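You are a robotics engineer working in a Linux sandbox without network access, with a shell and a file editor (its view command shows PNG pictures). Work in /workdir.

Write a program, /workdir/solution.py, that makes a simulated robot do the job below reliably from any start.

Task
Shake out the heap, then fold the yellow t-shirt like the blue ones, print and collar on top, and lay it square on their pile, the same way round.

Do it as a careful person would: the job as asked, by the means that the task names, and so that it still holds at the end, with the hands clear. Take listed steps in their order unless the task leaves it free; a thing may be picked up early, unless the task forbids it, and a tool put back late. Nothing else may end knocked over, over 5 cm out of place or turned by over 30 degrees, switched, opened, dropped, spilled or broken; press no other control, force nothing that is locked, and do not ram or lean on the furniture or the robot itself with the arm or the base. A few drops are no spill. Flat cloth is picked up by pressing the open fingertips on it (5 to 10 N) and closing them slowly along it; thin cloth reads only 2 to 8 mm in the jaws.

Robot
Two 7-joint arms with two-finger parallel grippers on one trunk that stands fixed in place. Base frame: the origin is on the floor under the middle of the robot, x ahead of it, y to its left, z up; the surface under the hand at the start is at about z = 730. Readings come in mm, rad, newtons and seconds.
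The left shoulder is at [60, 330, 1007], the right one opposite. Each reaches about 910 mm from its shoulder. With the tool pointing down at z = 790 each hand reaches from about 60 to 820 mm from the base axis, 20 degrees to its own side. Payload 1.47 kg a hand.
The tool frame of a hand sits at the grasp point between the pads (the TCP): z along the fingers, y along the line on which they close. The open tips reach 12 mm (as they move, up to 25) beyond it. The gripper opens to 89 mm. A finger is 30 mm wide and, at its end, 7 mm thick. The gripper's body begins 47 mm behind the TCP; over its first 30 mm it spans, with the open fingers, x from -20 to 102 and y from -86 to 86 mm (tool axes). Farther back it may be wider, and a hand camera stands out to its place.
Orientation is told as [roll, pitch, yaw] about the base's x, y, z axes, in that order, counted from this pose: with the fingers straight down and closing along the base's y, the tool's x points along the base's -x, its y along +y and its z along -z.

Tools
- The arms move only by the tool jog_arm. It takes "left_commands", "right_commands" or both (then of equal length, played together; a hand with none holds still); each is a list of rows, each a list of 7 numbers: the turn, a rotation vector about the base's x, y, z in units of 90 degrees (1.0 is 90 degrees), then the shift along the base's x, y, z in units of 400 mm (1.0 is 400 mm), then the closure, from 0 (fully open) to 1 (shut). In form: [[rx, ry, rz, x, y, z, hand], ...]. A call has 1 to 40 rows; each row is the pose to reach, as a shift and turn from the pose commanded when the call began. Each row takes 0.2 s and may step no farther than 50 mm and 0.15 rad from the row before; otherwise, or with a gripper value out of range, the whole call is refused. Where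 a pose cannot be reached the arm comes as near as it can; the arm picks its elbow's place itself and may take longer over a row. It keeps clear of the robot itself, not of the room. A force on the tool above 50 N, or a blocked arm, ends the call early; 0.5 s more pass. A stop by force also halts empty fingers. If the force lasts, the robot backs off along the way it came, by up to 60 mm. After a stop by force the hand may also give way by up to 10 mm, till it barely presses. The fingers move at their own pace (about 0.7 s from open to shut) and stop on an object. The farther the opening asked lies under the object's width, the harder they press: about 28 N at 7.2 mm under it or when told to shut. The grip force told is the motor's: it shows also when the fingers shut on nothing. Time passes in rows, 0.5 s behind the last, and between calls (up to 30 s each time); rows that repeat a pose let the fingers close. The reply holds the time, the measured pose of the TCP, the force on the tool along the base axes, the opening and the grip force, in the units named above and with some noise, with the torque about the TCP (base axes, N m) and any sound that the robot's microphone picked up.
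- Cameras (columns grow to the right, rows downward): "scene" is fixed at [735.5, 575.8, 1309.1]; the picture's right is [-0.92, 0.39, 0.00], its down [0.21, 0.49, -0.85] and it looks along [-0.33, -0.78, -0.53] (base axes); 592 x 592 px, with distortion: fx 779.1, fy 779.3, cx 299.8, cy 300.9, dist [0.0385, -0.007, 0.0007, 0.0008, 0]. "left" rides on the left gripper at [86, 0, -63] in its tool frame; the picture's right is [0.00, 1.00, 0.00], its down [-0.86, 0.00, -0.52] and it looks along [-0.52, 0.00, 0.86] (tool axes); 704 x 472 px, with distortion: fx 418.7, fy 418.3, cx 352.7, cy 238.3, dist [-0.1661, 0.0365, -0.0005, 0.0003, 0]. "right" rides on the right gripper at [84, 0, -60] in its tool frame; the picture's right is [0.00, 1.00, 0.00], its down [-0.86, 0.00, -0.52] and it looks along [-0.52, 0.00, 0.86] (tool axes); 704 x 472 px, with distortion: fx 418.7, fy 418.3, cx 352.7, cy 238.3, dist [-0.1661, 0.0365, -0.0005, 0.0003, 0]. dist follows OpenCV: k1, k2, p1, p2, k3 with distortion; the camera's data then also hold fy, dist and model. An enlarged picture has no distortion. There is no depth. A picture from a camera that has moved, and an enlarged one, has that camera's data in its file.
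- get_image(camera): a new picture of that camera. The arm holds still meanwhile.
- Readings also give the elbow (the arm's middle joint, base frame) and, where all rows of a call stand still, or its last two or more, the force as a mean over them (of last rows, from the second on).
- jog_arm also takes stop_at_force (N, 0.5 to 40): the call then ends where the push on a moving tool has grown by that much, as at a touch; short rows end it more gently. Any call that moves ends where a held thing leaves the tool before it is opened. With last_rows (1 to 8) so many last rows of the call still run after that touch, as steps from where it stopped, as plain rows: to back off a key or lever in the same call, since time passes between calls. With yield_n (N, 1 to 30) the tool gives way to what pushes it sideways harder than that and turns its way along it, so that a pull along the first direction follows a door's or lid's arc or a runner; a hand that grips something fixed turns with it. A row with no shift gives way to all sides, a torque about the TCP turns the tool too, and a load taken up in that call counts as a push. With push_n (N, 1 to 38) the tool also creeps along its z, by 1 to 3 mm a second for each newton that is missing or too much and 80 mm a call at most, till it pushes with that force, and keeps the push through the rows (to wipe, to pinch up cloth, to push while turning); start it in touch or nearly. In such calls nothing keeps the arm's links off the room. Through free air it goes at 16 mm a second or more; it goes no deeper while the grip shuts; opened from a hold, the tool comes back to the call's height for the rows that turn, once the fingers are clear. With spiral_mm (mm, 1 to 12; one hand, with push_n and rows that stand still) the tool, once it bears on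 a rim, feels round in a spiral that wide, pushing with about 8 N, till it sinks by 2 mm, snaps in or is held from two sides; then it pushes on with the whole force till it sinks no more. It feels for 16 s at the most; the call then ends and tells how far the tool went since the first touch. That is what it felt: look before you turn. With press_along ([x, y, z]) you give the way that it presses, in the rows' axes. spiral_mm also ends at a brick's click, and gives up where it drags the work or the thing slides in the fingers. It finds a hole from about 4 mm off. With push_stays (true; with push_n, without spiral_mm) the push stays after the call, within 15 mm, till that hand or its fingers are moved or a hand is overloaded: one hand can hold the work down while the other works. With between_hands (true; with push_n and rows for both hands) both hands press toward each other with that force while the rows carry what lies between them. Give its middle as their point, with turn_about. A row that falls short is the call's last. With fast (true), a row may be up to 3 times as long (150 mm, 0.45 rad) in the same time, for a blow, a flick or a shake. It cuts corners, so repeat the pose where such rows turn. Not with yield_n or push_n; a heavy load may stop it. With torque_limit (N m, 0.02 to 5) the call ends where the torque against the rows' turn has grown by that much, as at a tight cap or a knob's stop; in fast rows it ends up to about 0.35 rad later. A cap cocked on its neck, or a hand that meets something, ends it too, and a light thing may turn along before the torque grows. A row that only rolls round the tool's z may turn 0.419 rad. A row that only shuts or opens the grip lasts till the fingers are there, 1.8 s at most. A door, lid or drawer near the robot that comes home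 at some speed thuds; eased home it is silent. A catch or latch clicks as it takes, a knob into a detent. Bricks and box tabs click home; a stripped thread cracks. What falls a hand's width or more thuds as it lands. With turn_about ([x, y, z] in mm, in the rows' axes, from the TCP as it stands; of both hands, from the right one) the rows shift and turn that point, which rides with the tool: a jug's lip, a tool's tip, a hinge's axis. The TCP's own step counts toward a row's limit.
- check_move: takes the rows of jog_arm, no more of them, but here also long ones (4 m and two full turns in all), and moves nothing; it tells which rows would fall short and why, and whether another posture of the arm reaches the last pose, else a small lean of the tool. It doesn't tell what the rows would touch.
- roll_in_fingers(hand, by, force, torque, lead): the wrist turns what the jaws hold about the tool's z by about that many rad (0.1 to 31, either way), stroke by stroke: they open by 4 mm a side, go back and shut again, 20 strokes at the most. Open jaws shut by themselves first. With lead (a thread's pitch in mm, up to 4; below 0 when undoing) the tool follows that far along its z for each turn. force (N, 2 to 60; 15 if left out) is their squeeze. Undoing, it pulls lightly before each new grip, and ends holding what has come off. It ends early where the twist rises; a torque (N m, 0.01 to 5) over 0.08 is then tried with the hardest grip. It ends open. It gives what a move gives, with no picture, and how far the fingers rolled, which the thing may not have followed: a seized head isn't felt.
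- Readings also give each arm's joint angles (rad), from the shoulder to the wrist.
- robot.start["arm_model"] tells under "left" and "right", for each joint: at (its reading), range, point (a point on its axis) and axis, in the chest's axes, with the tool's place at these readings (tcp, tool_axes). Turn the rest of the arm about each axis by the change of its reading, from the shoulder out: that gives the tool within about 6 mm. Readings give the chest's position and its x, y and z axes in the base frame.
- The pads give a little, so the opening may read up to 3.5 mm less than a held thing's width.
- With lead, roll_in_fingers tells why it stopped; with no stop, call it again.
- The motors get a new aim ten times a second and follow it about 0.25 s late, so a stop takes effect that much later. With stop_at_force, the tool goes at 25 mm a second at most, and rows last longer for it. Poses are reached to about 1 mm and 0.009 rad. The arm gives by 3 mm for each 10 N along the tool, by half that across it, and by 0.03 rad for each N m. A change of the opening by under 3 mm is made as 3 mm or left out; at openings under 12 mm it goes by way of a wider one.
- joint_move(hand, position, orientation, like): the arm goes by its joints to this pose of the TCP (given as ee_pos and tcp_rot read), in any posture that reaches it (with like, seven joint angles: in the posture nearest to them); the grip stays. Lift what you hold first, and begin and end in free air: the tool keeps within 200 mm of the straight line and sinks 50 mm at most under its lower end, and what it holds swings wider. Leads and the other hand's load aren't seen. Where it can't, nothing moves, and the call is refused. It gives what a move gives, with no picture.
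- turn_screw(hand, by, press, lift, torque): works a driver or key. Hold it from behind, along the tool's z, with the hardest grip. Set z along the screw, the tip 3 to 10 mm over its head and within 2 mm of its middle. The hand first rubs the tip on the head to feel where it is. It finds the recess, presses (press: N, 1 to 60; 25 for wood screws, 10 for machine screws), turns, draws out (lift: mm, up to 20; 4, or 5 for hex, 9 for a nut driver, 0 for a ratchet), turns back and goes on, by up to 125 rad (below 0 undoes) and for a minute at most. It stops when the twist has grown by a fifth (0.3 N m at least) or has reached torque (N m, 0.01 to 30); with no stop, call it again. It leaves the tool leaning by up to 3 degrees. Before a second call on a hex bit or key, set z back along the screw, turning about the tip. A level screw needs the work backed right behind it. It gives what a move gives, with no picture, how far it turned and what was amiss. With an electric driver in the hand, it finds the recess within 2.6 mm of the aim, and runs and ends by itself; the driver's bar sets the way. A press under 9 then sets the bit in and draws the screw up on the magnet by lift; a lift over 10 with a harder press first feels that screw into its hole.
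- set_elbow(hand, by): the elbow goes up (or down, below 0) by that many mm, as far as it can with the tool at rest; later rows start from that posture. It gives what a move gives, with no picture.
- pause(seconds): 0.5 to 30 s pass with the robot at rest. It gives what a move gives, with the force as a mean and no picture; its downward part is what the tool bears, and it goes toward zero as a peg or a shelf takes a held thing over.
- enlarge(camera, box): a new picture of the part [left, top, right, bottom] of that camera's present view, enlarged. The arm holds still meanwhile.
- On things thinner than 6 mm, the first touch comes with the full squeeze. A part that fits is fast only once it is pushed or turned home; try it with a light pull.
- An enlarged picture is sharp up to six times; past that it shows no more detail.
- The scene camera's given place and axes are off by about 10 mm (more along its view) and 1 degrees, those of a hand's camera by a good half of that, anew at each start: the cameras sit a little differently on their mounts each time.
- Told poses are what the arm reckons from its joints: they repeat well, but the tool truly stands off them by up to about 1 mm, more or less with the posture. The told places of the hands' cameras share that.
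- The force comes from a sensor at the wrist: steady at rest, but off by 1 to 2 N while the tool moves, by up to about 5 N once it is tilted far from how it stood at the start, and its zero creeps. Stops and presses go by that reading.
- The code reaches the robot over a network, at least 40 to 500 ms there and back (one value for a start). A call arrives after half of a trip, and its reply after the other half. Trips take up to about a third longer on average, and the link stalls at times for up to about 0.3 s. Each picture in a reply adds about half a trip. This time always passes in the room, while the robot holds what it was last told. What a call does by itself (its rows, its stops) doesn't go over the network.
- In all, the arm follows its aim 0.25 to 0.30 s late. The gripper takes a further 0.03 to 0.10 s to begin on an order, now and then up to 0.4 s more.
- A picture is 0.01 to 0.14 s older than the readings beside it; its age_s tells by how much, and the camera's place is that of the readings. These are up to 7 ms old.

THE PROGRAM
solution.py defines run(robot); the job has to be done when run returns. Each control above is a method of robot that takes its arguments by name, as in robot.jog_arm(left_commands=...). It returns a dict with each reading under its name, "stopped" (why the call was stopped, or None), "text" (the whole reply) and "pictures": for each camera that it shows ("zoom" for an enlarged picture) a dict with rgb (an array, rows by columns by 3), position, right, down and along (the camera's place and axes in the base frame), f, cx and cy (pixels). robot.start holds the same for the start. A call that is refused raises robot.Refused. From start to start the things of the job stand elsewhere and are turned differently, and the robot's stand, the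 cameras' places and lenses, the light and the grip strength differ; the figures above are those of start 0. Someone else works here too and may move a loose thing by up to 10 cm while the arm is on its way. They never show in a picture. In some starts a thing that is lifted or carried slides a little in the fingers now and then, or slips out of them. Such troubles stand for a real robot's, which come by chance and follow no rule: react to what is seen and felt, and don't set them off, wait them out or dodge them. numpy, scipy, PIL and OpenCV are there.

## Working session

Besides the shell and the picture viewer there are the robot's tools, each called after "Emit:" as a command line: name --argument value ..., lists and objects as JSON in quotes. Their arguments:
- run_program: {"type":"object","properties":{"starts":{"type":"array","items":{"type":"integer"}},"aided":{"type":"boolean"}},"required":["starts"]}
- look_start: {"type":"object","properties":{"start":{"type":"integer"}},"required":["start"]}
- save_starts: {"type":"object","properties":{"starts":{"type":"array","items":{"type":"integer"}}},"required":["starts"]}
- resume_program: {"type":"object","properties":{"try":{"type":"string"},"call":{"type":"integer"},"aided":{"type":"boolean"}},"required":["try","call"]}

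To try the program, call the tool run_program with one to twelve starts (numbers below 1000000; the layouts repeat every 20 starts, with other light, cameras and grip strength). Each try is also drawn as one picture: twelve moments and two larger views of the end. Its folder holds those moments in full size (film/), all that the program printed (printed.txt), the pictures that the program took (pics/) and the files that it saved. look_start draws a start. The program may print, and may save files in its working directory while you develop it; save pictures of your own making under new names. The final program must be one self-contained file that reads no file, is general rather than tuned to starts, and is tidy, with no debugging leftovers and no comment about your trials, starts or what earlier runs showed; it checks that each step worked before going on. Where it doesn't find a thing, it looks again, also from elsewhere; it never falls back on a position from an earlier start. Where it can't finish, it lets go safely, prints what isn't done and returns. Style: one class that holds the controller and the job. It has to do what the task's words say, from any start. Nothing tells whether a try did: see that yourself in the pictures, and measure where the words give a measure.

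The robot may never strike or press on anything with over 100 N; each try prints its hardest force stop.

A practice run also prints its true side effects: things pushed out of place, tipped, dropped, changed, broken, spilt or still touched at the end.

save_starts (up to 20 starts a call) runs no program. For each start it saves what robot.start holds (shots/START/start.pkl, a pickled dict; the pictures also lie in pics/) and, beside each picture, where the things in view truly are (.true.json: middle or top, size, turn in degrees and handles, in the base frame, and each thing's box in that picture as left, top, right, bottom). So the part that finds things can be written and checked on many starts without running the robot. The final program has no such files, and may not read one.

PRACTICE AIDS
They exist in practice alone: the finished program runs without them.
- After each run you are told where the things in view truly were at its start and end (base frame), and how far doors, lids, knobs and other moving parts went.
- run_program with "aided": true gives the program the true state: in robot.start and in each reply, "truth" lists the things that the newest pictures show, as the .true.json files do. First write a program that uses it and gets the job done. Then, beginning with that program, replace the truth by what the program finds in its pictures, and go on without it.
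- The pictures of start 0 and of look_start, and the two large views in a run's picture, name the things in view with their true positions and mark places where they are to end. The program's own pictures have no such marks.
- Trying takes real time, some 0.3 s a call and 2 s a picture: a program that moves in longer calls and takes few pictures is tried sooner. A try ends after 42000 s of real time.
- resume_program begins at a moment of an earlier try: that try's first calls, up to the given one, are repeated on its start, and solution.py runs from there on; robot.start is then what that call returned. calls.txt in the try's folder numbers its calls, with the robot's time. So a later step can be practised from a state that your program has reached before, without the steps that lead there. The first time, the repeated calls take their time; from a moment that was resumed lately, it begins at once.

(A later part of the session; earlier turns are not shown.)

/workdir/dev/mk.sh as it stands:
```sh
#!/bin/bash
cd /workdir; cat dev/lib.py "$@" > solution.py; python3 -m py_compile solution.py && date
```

```bash
cd /workdir; ls runs; for d in runs/*_start[1]; do cat $d/printed.txt; done; ls -la --time-style=full-iso runs/*/film.png
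```

```text
002_start0
003_start0
003_start1
003_start2
003_start3
   truth  centre [538.0, -153.0, 757.0] own [[542.0, -144.0, 731.0], [496.0, -181.0, 731.0], [465.0, -205.0, 732.0], [610.0, -97.0, 731.0]] neck [431.0, -160.0, 733.0] open 0.25 top 806.0 {}
[3.6 real 10] jmove left L [ 399.8  329.8 1099.5  180.1   -0.1    0.2] w88.8 F[-0.6, 0.2, -0.1] q[ 0.  -0.5 -0.   2.1 -0.   1.5  0. ] 
[7.5 real 20] jmove right R [ 450.5 -250.  1099.7  179.8    0.1   -0. ] w88.8 F[0.6, 0.5, -0.2] q[ 0.2 -0.3 -0.   1.9 -0.   1.5  0.2] 
[9.4 real 25] jog right R [ 499.2 -169.7 1250.5  180.1   30.9   -0.2] w88.8 F[-0.2, 0.7, -0.1] q[ 0.2 -0.3  0.2  1.8 -0.2  1.2  0.4] 
   truth right centre [538.0, -153.0, 757.0] own [[542.0, -144.0, 731.0], [496.0, -181.0, 731.0], [465.0, -205.0, 732.0], [610.0, -97.0, 731.0]] neck [431.0, -160.0, 733.0] open 0.25 top 806.0 {}
[12.3 real 34] jog right R [ 539.5 -153.7  849.8  179.9    0.1    0.2] w88.8 F[0.4, 0.4, -0.4] q[ 0.2  0.3  0.1  2.  -0.1  0.8  0.4] 
[17.5 real 131] jog right R [ 537.2 -152.   751.8  180.2    0.2    0.3] w88.8 F[0.2, 0.1, 2.5] q[ 0.2  0.5  0.1  2.1 -0.1  0.6  0.4] stopped in row 3 (right hand): the force on the tool changed by as much as was asked; the commanded pose now lies on the row's line, as far along as the tool got stopped in row 3 (right hand): the force on the tool changed by as much as was asked; the commanded pose now lies on the row's line, as far along as the tool got
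   truth scene centre [536.0, -151.0, 751.0] own [[543.0, -147.0, 731.0], [496.0, -182.0, 731.0], [463.0, -205.0, 733.0], [612.0, -95.0, 731.0]] neck [428.0, -156.0, 735.0] open 0.24 top 803.0 {}
[22.0 real 302] still right R [ 541.9 -147.8  762.4  180.6    1.1    0.6] w18.9 F[0.4, 2.8, 15.7] q[ 0.2  0.5  0.1  2.1 -0.1  0.6  0.4] 
[23.5 real 374] jog right R [ 532.5 -158.1  889.   179.6   -1.    -0.6] w17.2 F[0.4, 0.2, -1.0] q[ 0.2  0.2  0.1  2.  -0.   0.9  0.4] 
   truth scene centre [532.0, -166.0, 869.0] own [[535.0, -159.0, 863.0], [487.0, -182.0, 843.0], [490.0, -217.0, 852.0], [614.0, -164.0, 821.0]] neck [428.0, -183.0, 847.0] open 0.14 top 935.0 {}
[26.8 real 506] jog right R [ 500.9 -199.7 1348.6  179.8   44.7   -0. ] w17.2 F[0.4, 0.4, -0.9] q[ 0.2 -0.4  0.2  1.7 -0.2  1.1  0.4] 
   truth scene centre [512.0, -208.0, 1333.0] own [[521.0, -201.0, 1333.0], [496.0, -227.0, 1280.0], [487.0, -260.0, 1289.0], [587.0, -221.0, 1330.0]] neck [438.0, -217.0, 1222.0] open 0.12 top 1411.0 {}
[32.0 real 702] jog left L [ 450.4  250.2 1099.2   90.     0.3  -55. ] w88.8 F[0.4, 0.9, 0.0] q[ 0.4 -0.3 -0.6  2.1  0.8  1.5 -1.9] 
   truth left centre [512.0, -208.0, 1333.0] own [[521.0, -201.0, 1333.0], [496.0, -227.0, 1280.0], [486.0, -261.0, 1290.0], [587.0, -222.0, 1330.0]] neck [438.0, -218.0, 1222.0] open 0.12 top 1411.0 {}
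[35.8 real 843] jog right R [ 499.9 -199.7 1400.4  179.8   44.9   -0. ] w17.2 F[-0.1, 0.0, -0.7] q[ 0.2 -0.3  0.2  1.4 -0.2  1.3  0.3] 
   truth left centre [511.0, -208.0, 1383.0] own [[520.0, -201.0, 1384.0], [491.0, -228.0, 1326.0], [485.0, -261.0, 1340.0], [577.0, -222.0, 1372.0]] neck [436.0, -216.0, 1272.0] open 0.11 top 1461.0 {}
[42.1 real 1057] jog right R [499.9  -0.1 780.1 180.2   0.4  -0.1] w17.2 F[0.2, -0.3, 0.7] q[ 0.5  0.5  0.1  1.9 -0.1  0.7  0.7] 
   truth scene centre [499.0, -12.0, 764.0] own [[504.0, -1.0, 754.0], [451.0, -30.0, 732.0], [456.0, -63.0, 749.0], [569.0, -35.0, 750.0]] neck [371.0, -26.0, 732.0] open 0.15 top 826.0 {}
[44.4 real 1112] still right R [500.   -0.  779.9 180.2   0.2   0. ] w88.8 F[0.5, 0.5, 0.0] q[ 0.5  0.5  0.1  1.9 -0.1  0.7  0.7] 
[47.5 real 1141] jog right R [ 500.  -170.5 1249.4  180.    30.9    0. ] w88.8 F[0.3, 0.1, -0.1] q[ 0.5 -0.3 -0.   1.8 -0.2  1.2  0.5] 
   truth right centre [498.0, -10.0, 759.0] own [[504.0, -1.0, 753.0], [458.0, -39.0, 732.0], [445.0, -68.0, 743.0], [570.0, -33.0, 750.0]] neck [368.0, -23.0, 732.0] open 0.19 top 818.0 {}
-rw-r--r-- 1 agent agent  851592 1970-01-01 00:00:00.000000000 +0000 runs/002_start0/film.png
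-rw-r--r-- 1 agent agent 1139812 1970-01-01 00:00:00.000000000 +0000 runs/003_start0/film.png
-rw-r--r-- 1 agent agent 1119716 1970-01-01 00:00:00.000000000 +0000 runs/003_start1/film.png
-rw-r--r-- 1 agent agent 1171726 1970-01-01 00:00:00.000000000 +0000 runs/003_start2/film.png
-rw-r--r-- 1 agent agent 1176881 1970-01-01 00:00:00.000000000 +0000 runs/003_start3/film.png
```

View /workdir/runs/003_start0/film.png

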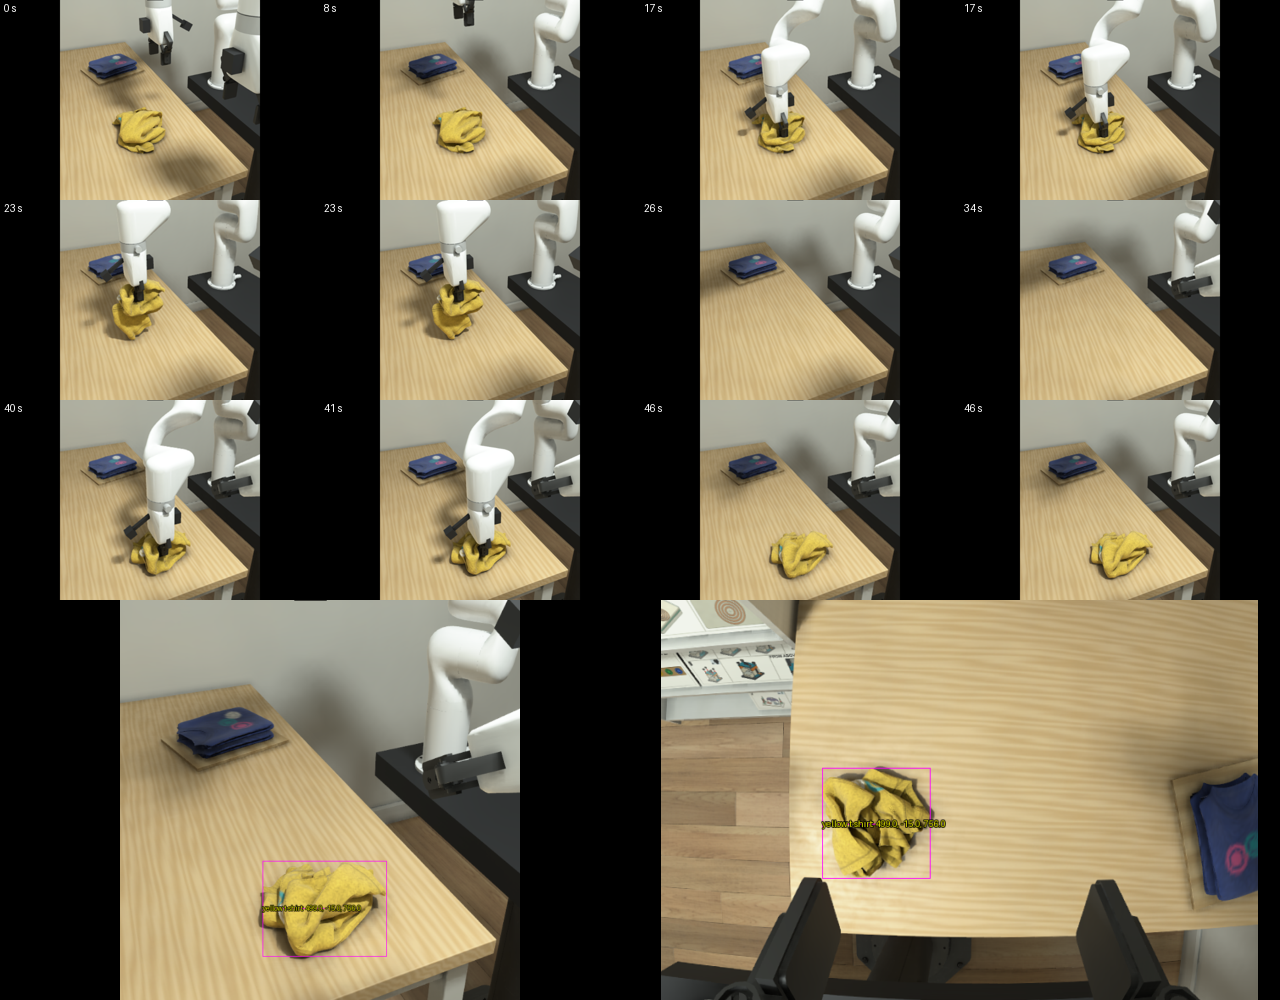

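```bash
cd /workdir; ls runs/003_start0/pics/*.png; python3 -c "
import cv2, numpy as np, glob
rows=[]
for s in range(4):
    L=sorted(glob.glob(f'runs/003_start{s}/pics/*_left.png'))[1:]; R=sorted(glob.glob(f'runs/003_start{s}/pics/*_right.png'))[1:]
    rows.append(np.hstack([cv2.imread(R[0])[:,120:584],cv2.imread(L[0])[:,120:584],cv2.imread(L[1])[:,120:584],cv2.imread(R[1])[:,240:]]))
cv2.imwrite('v/a.png',np.vstack(rows[:3]))
"
```

```text
runs/003_start0/pics/000_left.png
runs/003_start0/pics/000_right.png
runs/003_start0/pics/000_scene.png
runs/003_start0/pics/005_right.png
runs/003_start0/pics/009_scene.png
runs/003_start0/pics/013_scene.png
runs/003_start0/pics/015_scene.png
runs/003_start0/pics/017_left.png
runs/003_start0/pics/020_left.png
runs/003_start0/pics/023_scene.png
runs/003_start0/pics/026_right.png
```

View /workdir/v/a.png

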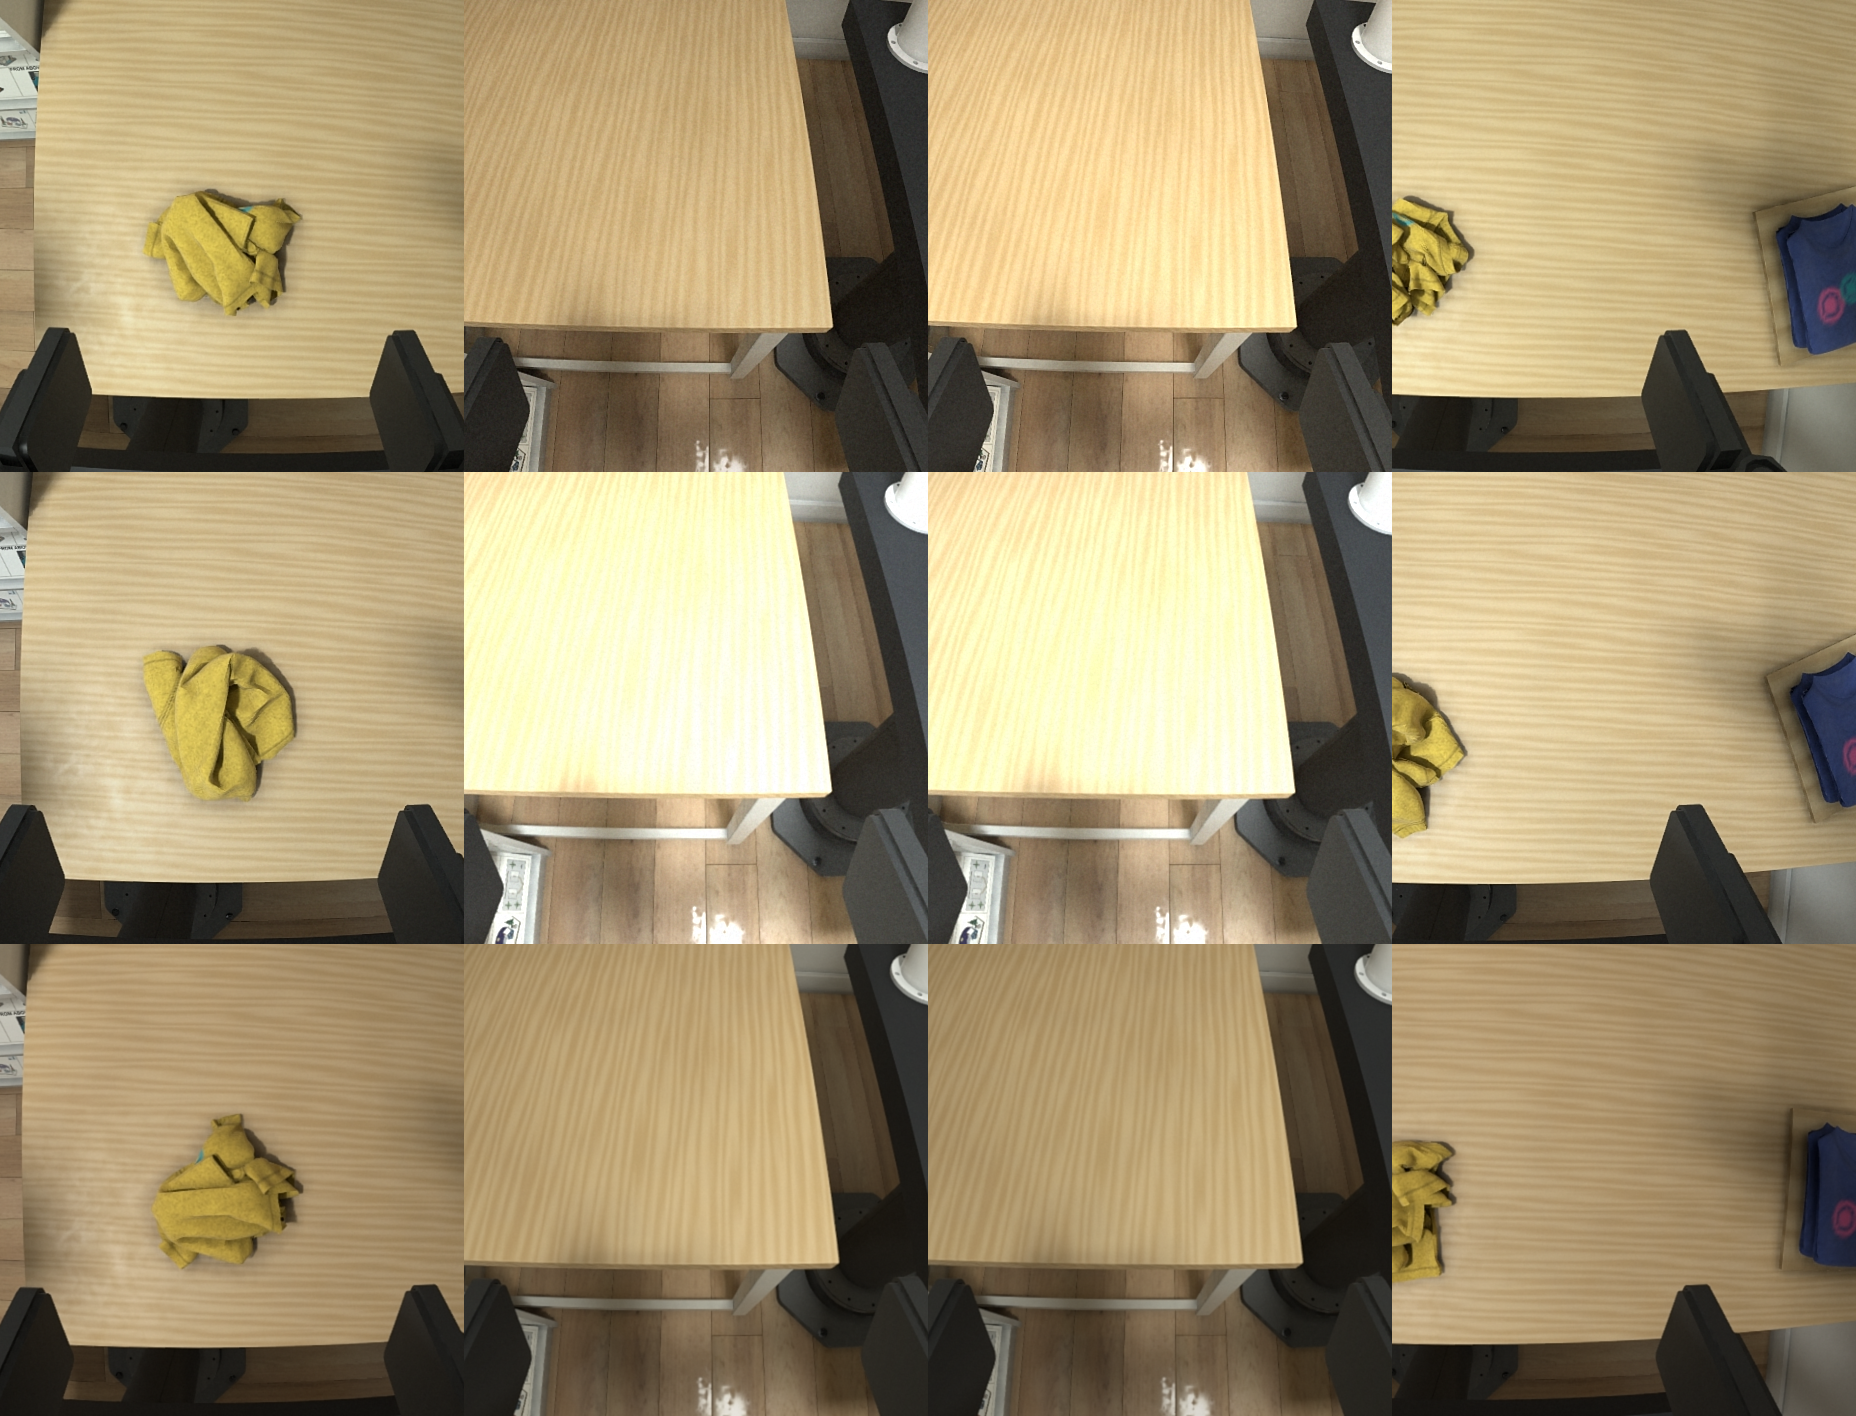

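```bash
cd /workdir; cat > dev/lib.py <<'EOF'
import numpy as np, cv2, time, pickle
from scipy.spatial.transform import Rotation as Rot
from scipy.optimize import least_squares
from scipy import ndimage as ndi
np.set_printoptions(precision=1, suppress=True, linewidth=200)
R0 = np.diag([-1., 1, -1])
SIDE = {'left': 1, 'right': -1}
TABLE = 730.
TIP = 24.

def log(*a):
    with open('log.txt', 'a') as f: print(*a, file=f)

def P(x, y, z, yaw=180, lx=0, ly=0):
    return np.array([x, y, z, yaw, lx, ly], float)

def PL(x, y, z, az=0, lean=0):
    return P(x, y, z, 180+az, lean*np.cos(np.radians(az)), lean*np.sin(np.radians(az)))

def G(p, g):
    return np.r_[p[:6], g]

def rot_of(p):
    return Rot.from_rotvec(np.radians([p[5], -p[4], 0])) * Rot.from_euler('z', p[3], degrees=True)

def tcp_of(p):
    return p[:3]+rot_of(p).apply([0, 0, TIP])

def view_pose(x, y, z, az=0, lean=31):
    p = PL(0, 0, 0, az, lean)
    p[:3] = np.array([x, y, z])-rot_of(p).apply([-85, 0, 61+TIP])
    return p

class Rig:
    def __init__(s, robot):
        s.robot = robot
        s.r = robot.start
        s.grip = {h: (0.0 if s.r[h+'_gripper_width'] > 30 else 1.0) for h in SIDE}
        s.cmd = {h: None for h in SIDE}
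        s.t0 = time.time()
        s.mount = np.zeros(6)
        s.npic = 0
    def measured(s, h):
        r = Rot.from_euler('xyz', s.r[h+'_tcp_rot'])
        d = r.apply([0, 0, -1])
        t = np.degrees(np.arccos(np.clip(-d[2], -1, 1)))
        l = t*d[:2]/max(np.linalg.norm(d[:2]), 1e-9)
        yaw = (Rot.from_rotvec(np.radians([l[1], -l[0], 0])).inv()*r).as_euler('zyx', degrees=True)[0] % 360
        return np.r_[s.r[h+'_ee_pos']+TIP*d, yaw, l]
    def pose(s, h):
        return s.measured(h) if s.cmd[h] is None else s.cmd[h].copy()
    def note(s, r, tag=''):
        s.r = {**s.r, **r}
        extra = [l for l in r['text'].split('\n') if not l.startswith(('time_s', 'left_', 'right_', 'chest', 'left joints', 'right joints'))]
        log(f"[{r['time_s']:.1f} real {time.time()-s.t0:.0f}] {tag}", *[f"{h[0].upper()} {s.measured(h)} w{r[h+'_gripper_width']} F{r[h+'_force']} q{np.round(r[h+'_joint angles'],1)}" for h in SIDE if h in tag], *extra)
        return r
    def rows(s, h, base, seq):
        p0 = tcp_of(base); r0 = rot_of(base)
        return [[*((rot_of(p)*r0.inv()).as_rotvec()/(np.pi/2)), *((tcp_of(p)-p0)/400), float(np.clip(p[6], 0, 1))] for p in seq]
    def move(s, step=45, hold=0, tag='', **kw):
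        """left=/right= : list of waypoints (6 numbers, 7th grip); step: number or one per waypoint"""
        ways = {h: kw.pop(h) for h in SIDE if h in kw}
        ways = {h: ([w] if np.ndim(w[0]) == 0 else list(w)) for h, w in ways.items()}
        cur = {h: np.r_[s.pose(h), s.grip[h]] for h in ways}
        seq = {h: [] for h in ways}
        K = len(next(iter(ways.values())))
        steps = np.broadcast_to(step, K)
        if steps.max() > 46: kw['fast'] = True
        for k in range(K):
            tg = {h: np.r_[w[k], cur[h][6]][:7] for h, w in ways.items()}
            n = 1
            for h in ways:
                d = tg[h]-cur[h]
                ang = np.radians(np.linalg.norm([d[3], np.linalg.norm(d[4:6])]))*1.08
                n = max(n, int(np.ceil((np.linalg.norm(d[:3])+TIP*np.radians(np.linalg.norm(d[4:6])))/steps[k]-1e-6)), int(np.ceil(ang/(0.003*max(steps[k], 45)))))
            for h in ways:
                seq[h] += [cur[h]+(tg[h]-cur[h])*(i+1)/n for i in range(n)]
                cur[h] = tg[h]
        for h in ways:
            seq[h] += [cur[h]]*hold
        N = len(next(iter(seq.values())))
        for a in range(0, N, 40):
            cmd = {h+'_commands': s.rows(h, s.pose(h), seq[h][a:a+40]) for h in ways}
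            r = s.note(s.robot.jog_arm(**cmd, **kw), f'jog {tag} n={min(40,N-a)} '+' '.join(ways))
            short = r['stopped'] or 'out of reach' in r['text']
            for h in ways:
                end = seq[h][min(a+39, N-1)]
                s.grip[h] = end[6] if not short else (1.0 if r[h+'_finger_force'] > 5 else 1-r[h+'_gripper_width']/89)
                s.cmd[h] = None if short or 'push_n' in kw else end[:6]
                if s.cmd[h] is not None and np.linalg.norm(s.r[h+'_force']) < 3 and np.linalg.norm(s.measured(h)[:3]-end[:3]) > 4:
                    log('   off', h, s.measured(h)-end[:6])
            if short: return False
        return True
    def jmove(s, h, p, like):
        s.cmd[h] = None
        return s.note(s.robot.joint_move(hand=h, position=list(tcp_of(p)), orientation=list(rot_of(p).as_euler('xyz')), like=list(like)), 'jmove '+h)
    def pic(s, c='right', name=None):
        r = s.robot.get_image(camera=c)
        s.truth(r, c)
        p = r['pictures'][c]
        if name:
            pickle.dump({**p, 'truth': r.get('truth'), 'mount': s.mount}, open(f'p_{s.npic:02d}_{name}.pkl', 'wb')); s.npic += 1
        return p
    def truth(s, r, c=''):
        for t in r.get('truth') or []:
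            if t['name'].startswith('yellow'):
                s.T = t
                log('   truth', c, 'centre', t['centre'], 'own', t.get('own_corners'), 'neck', t.get('neck'), 'open', t.get('lies_open'), 'top', t['top_z'], {k: v for k, v in t.items() if k not in ('name', 'centre', 'corners', 'own_corners', 'neck', 'lies_open', 'top_z')})

def project(pic, X):
    X = np.asarray(X, float)-pic['position']
    z = X@np.asarray(pic['along']); zz = np.maximum(z, 1e-3)
    x = X@np.asarray(pic['right'])/zz; y = X@np.asarray(pic['down'])/zz
    k1, k2, p1, p2, k3 = pic.get('dist', [0]*5)
    r2 = np.minimum(x*x+y*y, 4)
    g = 1+r2*(k1+r2*(k2+r2*k3))
    u = pic['f']*(x*g+2*p1*x*y+p2*(r2+2*x*x))+pic['cx']
    v = pic.get('fy', pic['f'])*(y*g+p1*(r2+2*y*y)+2*p2*x*y)+pic['cy']
    bad = (z < 1) | (r2 >= 4)
    return np.stack([np.where(bad, -1e4, u), np.where(bad, -1e4, v)], -1)

def top_view(pic, z=TABLE+2, x1=950, x0=200, y1=250, y0=-900, res=1.0):
    xs = np.arange(x1, x0, -res); ys = np.arange(y1, y0, -res)
    X, Y = np.meshgrid(xs, ys, indexing='ij')
    uv = project(pic, np.stack([X, Y, np.full_like(X, z)], -1)).astype(np.float32)
    return cv2.remap(pic['rgb'], uv[..., 0], uv[..., 1], cv2.INTER_CUBIC)
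EOF
cat > dev/e2.py <<'EOF'
def run(robot):
    g = Rig(robot)
    g.jmove('left', P(400, 330, 1050), [0, -0.3, 0, 2.0, 0, 1.3, 0])
    g.jmove('right', P(450, -250, 1100), [0.2, -0.3, 0, 2.0, 0, 1.3, 0.2])
    for i, v in enumerate([view_pose(570, -200, 1490, 0, 26), view_pose(520, -170, 1230, 65, 31), view_pose(560, -430, 1400, 0, 31), view_pose(500, -700, 1230, -75, 31), view_pose(560, -620, 1150, 0, 31), view_pose(520, -700, 1300, 20, 15)]):
        g.move(right=v, step=100, hold=1); g.pic('right', f'v{i}')
    # touches
    for (x, y, az, lean, w) in [(400, -420, 0, 0, 40), (400, -420, 0, 0, 89), (750, -400, 0, 20, 40), (800, -400, 0, 40, 40)]:
        g.move(right=[G(PL(x, y, 850, az, lean), 1-w/89), PL(x, y, 750 if w < 80 else 738, az, lean)], step=100)
        g.move(right=PL(x, y, 712, az, lean), stop_at_force=6, step=5)
        g.note(robot.pause(seconds=0.5), 'pause right')
        g.move(right=PL(x, y, 850, az, lean), step=100)
    g.move(right=PL(450, -450, 1000), left=G(PL(400, 70, 850, 0, 0), 1-40/89), step=100)
    g.move(left=PL(400, 70, 745), step=100)
    g.move(left=PL(400, 70, 712), stop_at_force=6, step=5)
    g.note(robot.pause(seconds=0.5), 'pause left')
    for z in (731, 730, 729, 728):
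        g.move(left=PL(400, 70, z), hold=2)
    g.move(left=PL(400, 70, 900), step=100)
    # speed and reach
    g.move(left=PL(450, 100, 1250, 0, 30), right=PL(450, -400, 1250, 0, 30), step=140)
    g.move(left=[PL(750, 100, 1200, 0, 50), PL(330, 100, 900, 0, 0)], right=[PL(750, -400, 1200, 0, 50), PL(330, -400, 900, 0, 0)], step=140)
    g.move(left=PL(400, 330, 1050), right=PL(500, 50, 1380, 40, 50), step=140)
    g.move(right=PL(500, -500, 1380, -20, 50), step=140)
    g.move(right=PL(450, -400, 1000, 0, 0), step=140)
    for sep in (250, 190, 150, 120):
        g.move(left=P(500, -150+sep/2, 900, 180), right=P(500, -150-sep/2, 900, 180), step=100, tag=f'sep{sep}')
    g.move(left=P(500, 0, 900, 180), right=P(500, -300, 900, 180), step=100)
    for sep in (250, 190, 150, 120):
        g.move(left=P(500, -150+sep/2, 900, 270), right=P(500, -150-sep/2, 900, 90), step=100, tag=f'sep{sep}')
    g.pic('scene')
EOF
dev/mk.sh dev/e2.py
```

```text
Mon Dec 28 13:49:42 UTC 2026
```

Emit:
run_program --starts '[0,1,2,3,4,6,7,9,12,15,17,18]' --aided true

```text
start 0: the program ran to its end; ended at 84 s after 54 calls; force stops 0; side effects: none; picture: runs/004_start0/film.png
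truly, at the start (base frame, mm): yellow t-shirt middle [521.0, -155.0, 758.0], its own corners (two of the hem, then the upper outer ends) [[490.0, -97.0, 732.0], [448.0, -178.0, 732.0], [449.0, -219.0, 731.0], [549.0, -66.0, 731.0]], the middle of its top edge [575.0, -241.0, 732.0], 21% lying open
truly, at the end (base frame, mm): yellow t-shirt middle [521.0, -155.0, 758.0], its own corners (two of the hem, then the upper outer ends) [[490.0, -97.0, 732.0], [448.0, -178.0, 732.0], [449.0, -219.0, 731.0], [549.0, -66.0, 731.0]], the middle of its top edge [575.0, -241.0, 732.0], 21% lying open

start 1: the program ran to its end; ended at 89 s after 54 calls; force stops 0; side effects: none; picture: runs/004_start1/film.png
truly, at the start (base frame, mm): yellow t-shirt middle [538.0, -153.0, 757.0], its own corners (two of the hem, then the upper outer ends) [[542.0, -144.0, 731.0], [496.0, -181.0, 731.0], [465.0, -205.0, 732.0], [610.0, -97.0, 731.0]], the middle of its top edge [431.0, -160.0, 733.0], 25% lying open
truly, at the end (base frame, mm): yellow t-shirt middle [538.0, -153.0, 757.0], its own corners (two of the hem, then the upper outer ends) [[542.0, -144.0, 731.0], [496.0, -181.0, 731.0], [465.0, -205.0, 732.0], [610.0, -97.0, 731.0]], the middle of its top edge [431.0, -160.0, 733.0], 25% lying open

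start 2: the program ran to its end; ended at 82 s after 54 calls; force stops 0; side effects: none; picture: runs/004_start2/film.png
truly, at the start (base frame, mm): yellow t-shirt middle [515.0, -162.0, 758.0], its own corners (two of the hem, then the upper outer ends) [[449.0, -156.0, 732.0], [493.0, -236.0, 732.0], [527.0, -258.0, 731.0], [457.0, -89.0, 731.0]], the middle of its top edge [616.0, -166.0, 732.0], 20% lying open
truly, at the end (base frame, mm): yellow t-shirt middle [515.0, -162.0, 758.0], its own corners (two of the hem, then the upper outer ends) [[449.0, -156.0, 732.0], [493.0, -236.0, 732.0], [527.0, -258.0, 731.0], [457.0, -89.0, 731.0]], the middle of its top edge [616.0, -166.0, 732.0], 20% lying open

start 3: the program ran to its end; ended at 90 s after 54 calls; force stops 0; side effects: none; picture: runs/004_start3/film.png
truly, at the start (base frame, mm): yellow t-shirt middle [516.0, -151.0, 757.0], its own corners (two of the hem, then the upper outer ends) [[506.0, -145.0, 731.0], [537.0, -195.0, 731.0], [557.0, -230.0, 732.0], [469.0, -71.0, 731.0]], the middle of its top edge [507.0, -258.0, 733.0], 24% lying open
truly, at the end (base frame, mm): yellow t-shirt middle [516.0, -151.0, 757.0], its own corners (two of the hem, then the upper outer ends) [[506.0, -145.0, 731.0], [537.0, -195.0, 731.0], [557.0, -230.0, 732.0], [469.0, -71.0, 731.0]], the middle of its top edge [507.0, -258.0, 733.0], 24% lying open

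start 4: the program ran to its end; ended at 90 s after 54 calls; force stops 0; side effects: none; picture: runs/004_start4/film.png
truly, at the start (base frame, mm): yellow t-shirt middle [523.0, -148.0, 757.0], its own corners (two of the hem, then the upper outer ends) [[517.0, -139.0, 731.0], [522.0, -197.0, 731.0], [523.0, -238.0, 732.0], [518.0, -56.0, 731.0]], the middle of its top edge [467.0, -239.0, 733.0], 24% lying open
truly, at the end (base frame, mm): yellow t-shirt middle [523.0, -148.0, 757.0], its own corners (two of the hem, then the upper outer ends) [[517.0, -139.0, 731.0], [522.0, -197.0, 731.0], [523.0, -238.0, 732.0], [518.0, -56.0, 731.0]], the middle of its top edge [467.0, -239.0, 733.0], 24% lying open

start 6: the program ran to its end; ended at 89 s after 54 calls; force stops 0; side effects: none; picture: runs/004_start6/film.png
truly, at the start (base frame, mm): yellow t-shirt middle [528.0, -148.0, 757.0], its own corners (two of the hem, then the upper outer ends) [[525.0, -138.0, 731.0], [512.0, -195.0, 731.0], [502.0, -234.0, 732.0], [550.0, -59.0, 731.0]], the middle of its top edge [447.0, -219.0, 733.0], 24% lying open; die sandwich leaflet middle [959.0, 386.0, 863.0], turned -90.0 degrees
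truly, at the end (base frame, mm): yellow t-shirt middle [528.0, -148.0, 757.0], its own corners (two of the hem, then the upper outer ends) [[525.0, -138.0, 731.0], [512.0, -195.0, 731.0], [502.0, -234.0, 732.0], [550.0, -59.0, 731.0]], the middle of its top edge [447.0, -219.0, 733.0], 24% lying open

start 7: the program ran to its end; ended at 95 s after 54 calls; force stops 0; side effects: none; picture: runs/004_start7/film.png
truly, at the start (base frame, mm): yellow t-shirt middle [515.0, -151.0, 757.0], its own corners (two of the hem, then the upper outer ends) [[506.0, -146.0, 731.0], [537.0, -195.0, 731.0], [558.0, -230.0, 732.0], [468.0, -72.0, 731.0]], the middle of its top edge [508.0, -258.0, 733.0], 24% lying open
truly, at the end (base frame, mm): yellow t-shirt middle [515.0, -151.0, 757.0], its own corners (two of the hem, then the upper outer ends) [[506.0, -146.0, 731.0], [537.0, -195.0, 731.0], [558.0, -230.0, 732.0], [468.0, -72.0, 731.0]], the middle of its top edge [508.0, -258.0, 733.0], 24% lying open

start 9: the program ran to its end; ended at 98 s after 54 calls; force stops 0; side effects: none; picture: runs/004_start9/film.png
truly, at the start (base frame, mm): yellow t-shirt middle [515.0, -178.0, 757.0], its own corners (two of the hem, then the upper outer ends) [[513.0, -189.0, 731.0], [550.0, -143.0, 731.0], [576.0, -113.0, 732.0], [456.0, -249.0, 731.0]], the middle of its top edge [619.0, -151.0, 733.0], 24% lying open
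truly, at the end (base frame, mm): yellow t-shirt middle [515.0, -178.0, 757.0], its own corners (two of the hem, then the upper outer ends) [[513.0, -189.0, 731.0], [550.0, -143.0, 731.0], [576.0, -113.0, 732.0], [456.0, -249.0, 731.0]], the middle of its top edge [619.0, -151.0, 733.0], 24% lying open

start 12: the program ran to its end; ended at 91 s after 54 calls; force stops 0; side effects: none; picture: runs/004_start12/film.png
truly, at the start (base frame, mm): yellow t-shirt middle [533.0, -172.0, 758.0], its own corners (two of the hem, then the upper outer ends) [[585.0, -212.0, 732.0], [589.0, -120.0, 732.0], [571.0, -84.0, 731.0], [545.0, -265.0, 731.0]], the middle of its top edge [447.0, -117.0, 732.0], 20% lying open
truly, at the end (base frame, mm): yellow t-shirt middle [533.0, -172.0, 758.0], its own corners (two of the hem, then the upper outer ends) [[585.0, -212.0, 732.0], [589.0, -120.0, 732.0], [571.0, -84.0, 731.0], [545.0, -265.0, 731.0]], the middle of its top edge [447.0, -117.0, 732.0], 20% lying open

start 15: the program ran to its end; ended at 78 s after 54 calls; force stops 0; side effects: none; picture: runs/004_start15/film.png
truly, at the start (base frame, mm): yellow t-shirt middle [518.0, -173.0, 758.0], its own corners (two of the hem, then the upper outer ends) [[482.0, -228.0, 732.0], [573.0, -227.0, 732.0], [608.0, -206.0, 731.0], [426.0, -190.0, 731.0]], the middle of its top edge [569.0, -85.0, 732.0], 20% lying open
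truly, at the end (base frame, mm): yellow t-shirt middle [518.0, -173.0, 758.0], its own corners (two of the hem, then the upper outer ends) [[482.0, -228.0, 732.0], [573.0, -227.0, 732.0], [608.0, -206.0, 731.0], [426.0, -190.0, 731.0]], the middle of its top edge [569.0, -85.0, 732.0], 20% lying open

start 17: the program ran to its end; ended at 84 s after 54 calls; force stops 0; side effects: none; picture: runs/004_start17/film.png
truly, at the start (base frame, mm): yellow t-shirt middle [531.0, -156.0, 758.0], its own corners (two of the hem, then the upper outer ends) [[561.0, -98.0, 732.0], [470.0, -109.0, 732.0], [438.0, -133.0, 731.0], [620.0, -129.0, 731.0]], the middle of its top edge [490.0, -249.0, 732.0], 20% lying open
truly, at the end (base frame, mm): yellow t-shirt middle [531.0, -156.0, 758.0], its own corners (two of the hem, then the upper outer ends) [[561.0, -98.0, 732.0], [470.0, -109.0, 732.0], [438.0, -133.0, 731.0], [620.0, -129.0, 731.0]], the middle of its top edge [490.0, -249.0, 732.0], 20% lying open

start 18: the program ran to its end; ended at 89 s after 54 calls; force stops 0; side effects: none; picture: runs/004_start18/film.png
truly, at the start (base frame, mm): yellow t-shirt middle [513.0, -153.0, 757.0], its own corners (two of the hem, then the upper outer ends) [[503.0, -149.0, 731.0], [542.0, -193.0, 731.0], [568.0, -224.0, 732.0], [454.0, -83.0, 731.0]], the middle of its top edge [523.0, -259.0, 733.0], 24% lying open
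truly, at the end (base frame, mm): yellow t-shirt middle [513.0, -153.0, 757.0], its own corners (two of the hem, then the upper outer ends) [[503.0, -149.0, 731.0], [542.0, -193.0, 731.0], [568.0, -224.0, 732.0], [454.0, -83.0, 731.0]], the middle of its top edge [523.0, -259.0, 733.0], 24% lying open
```

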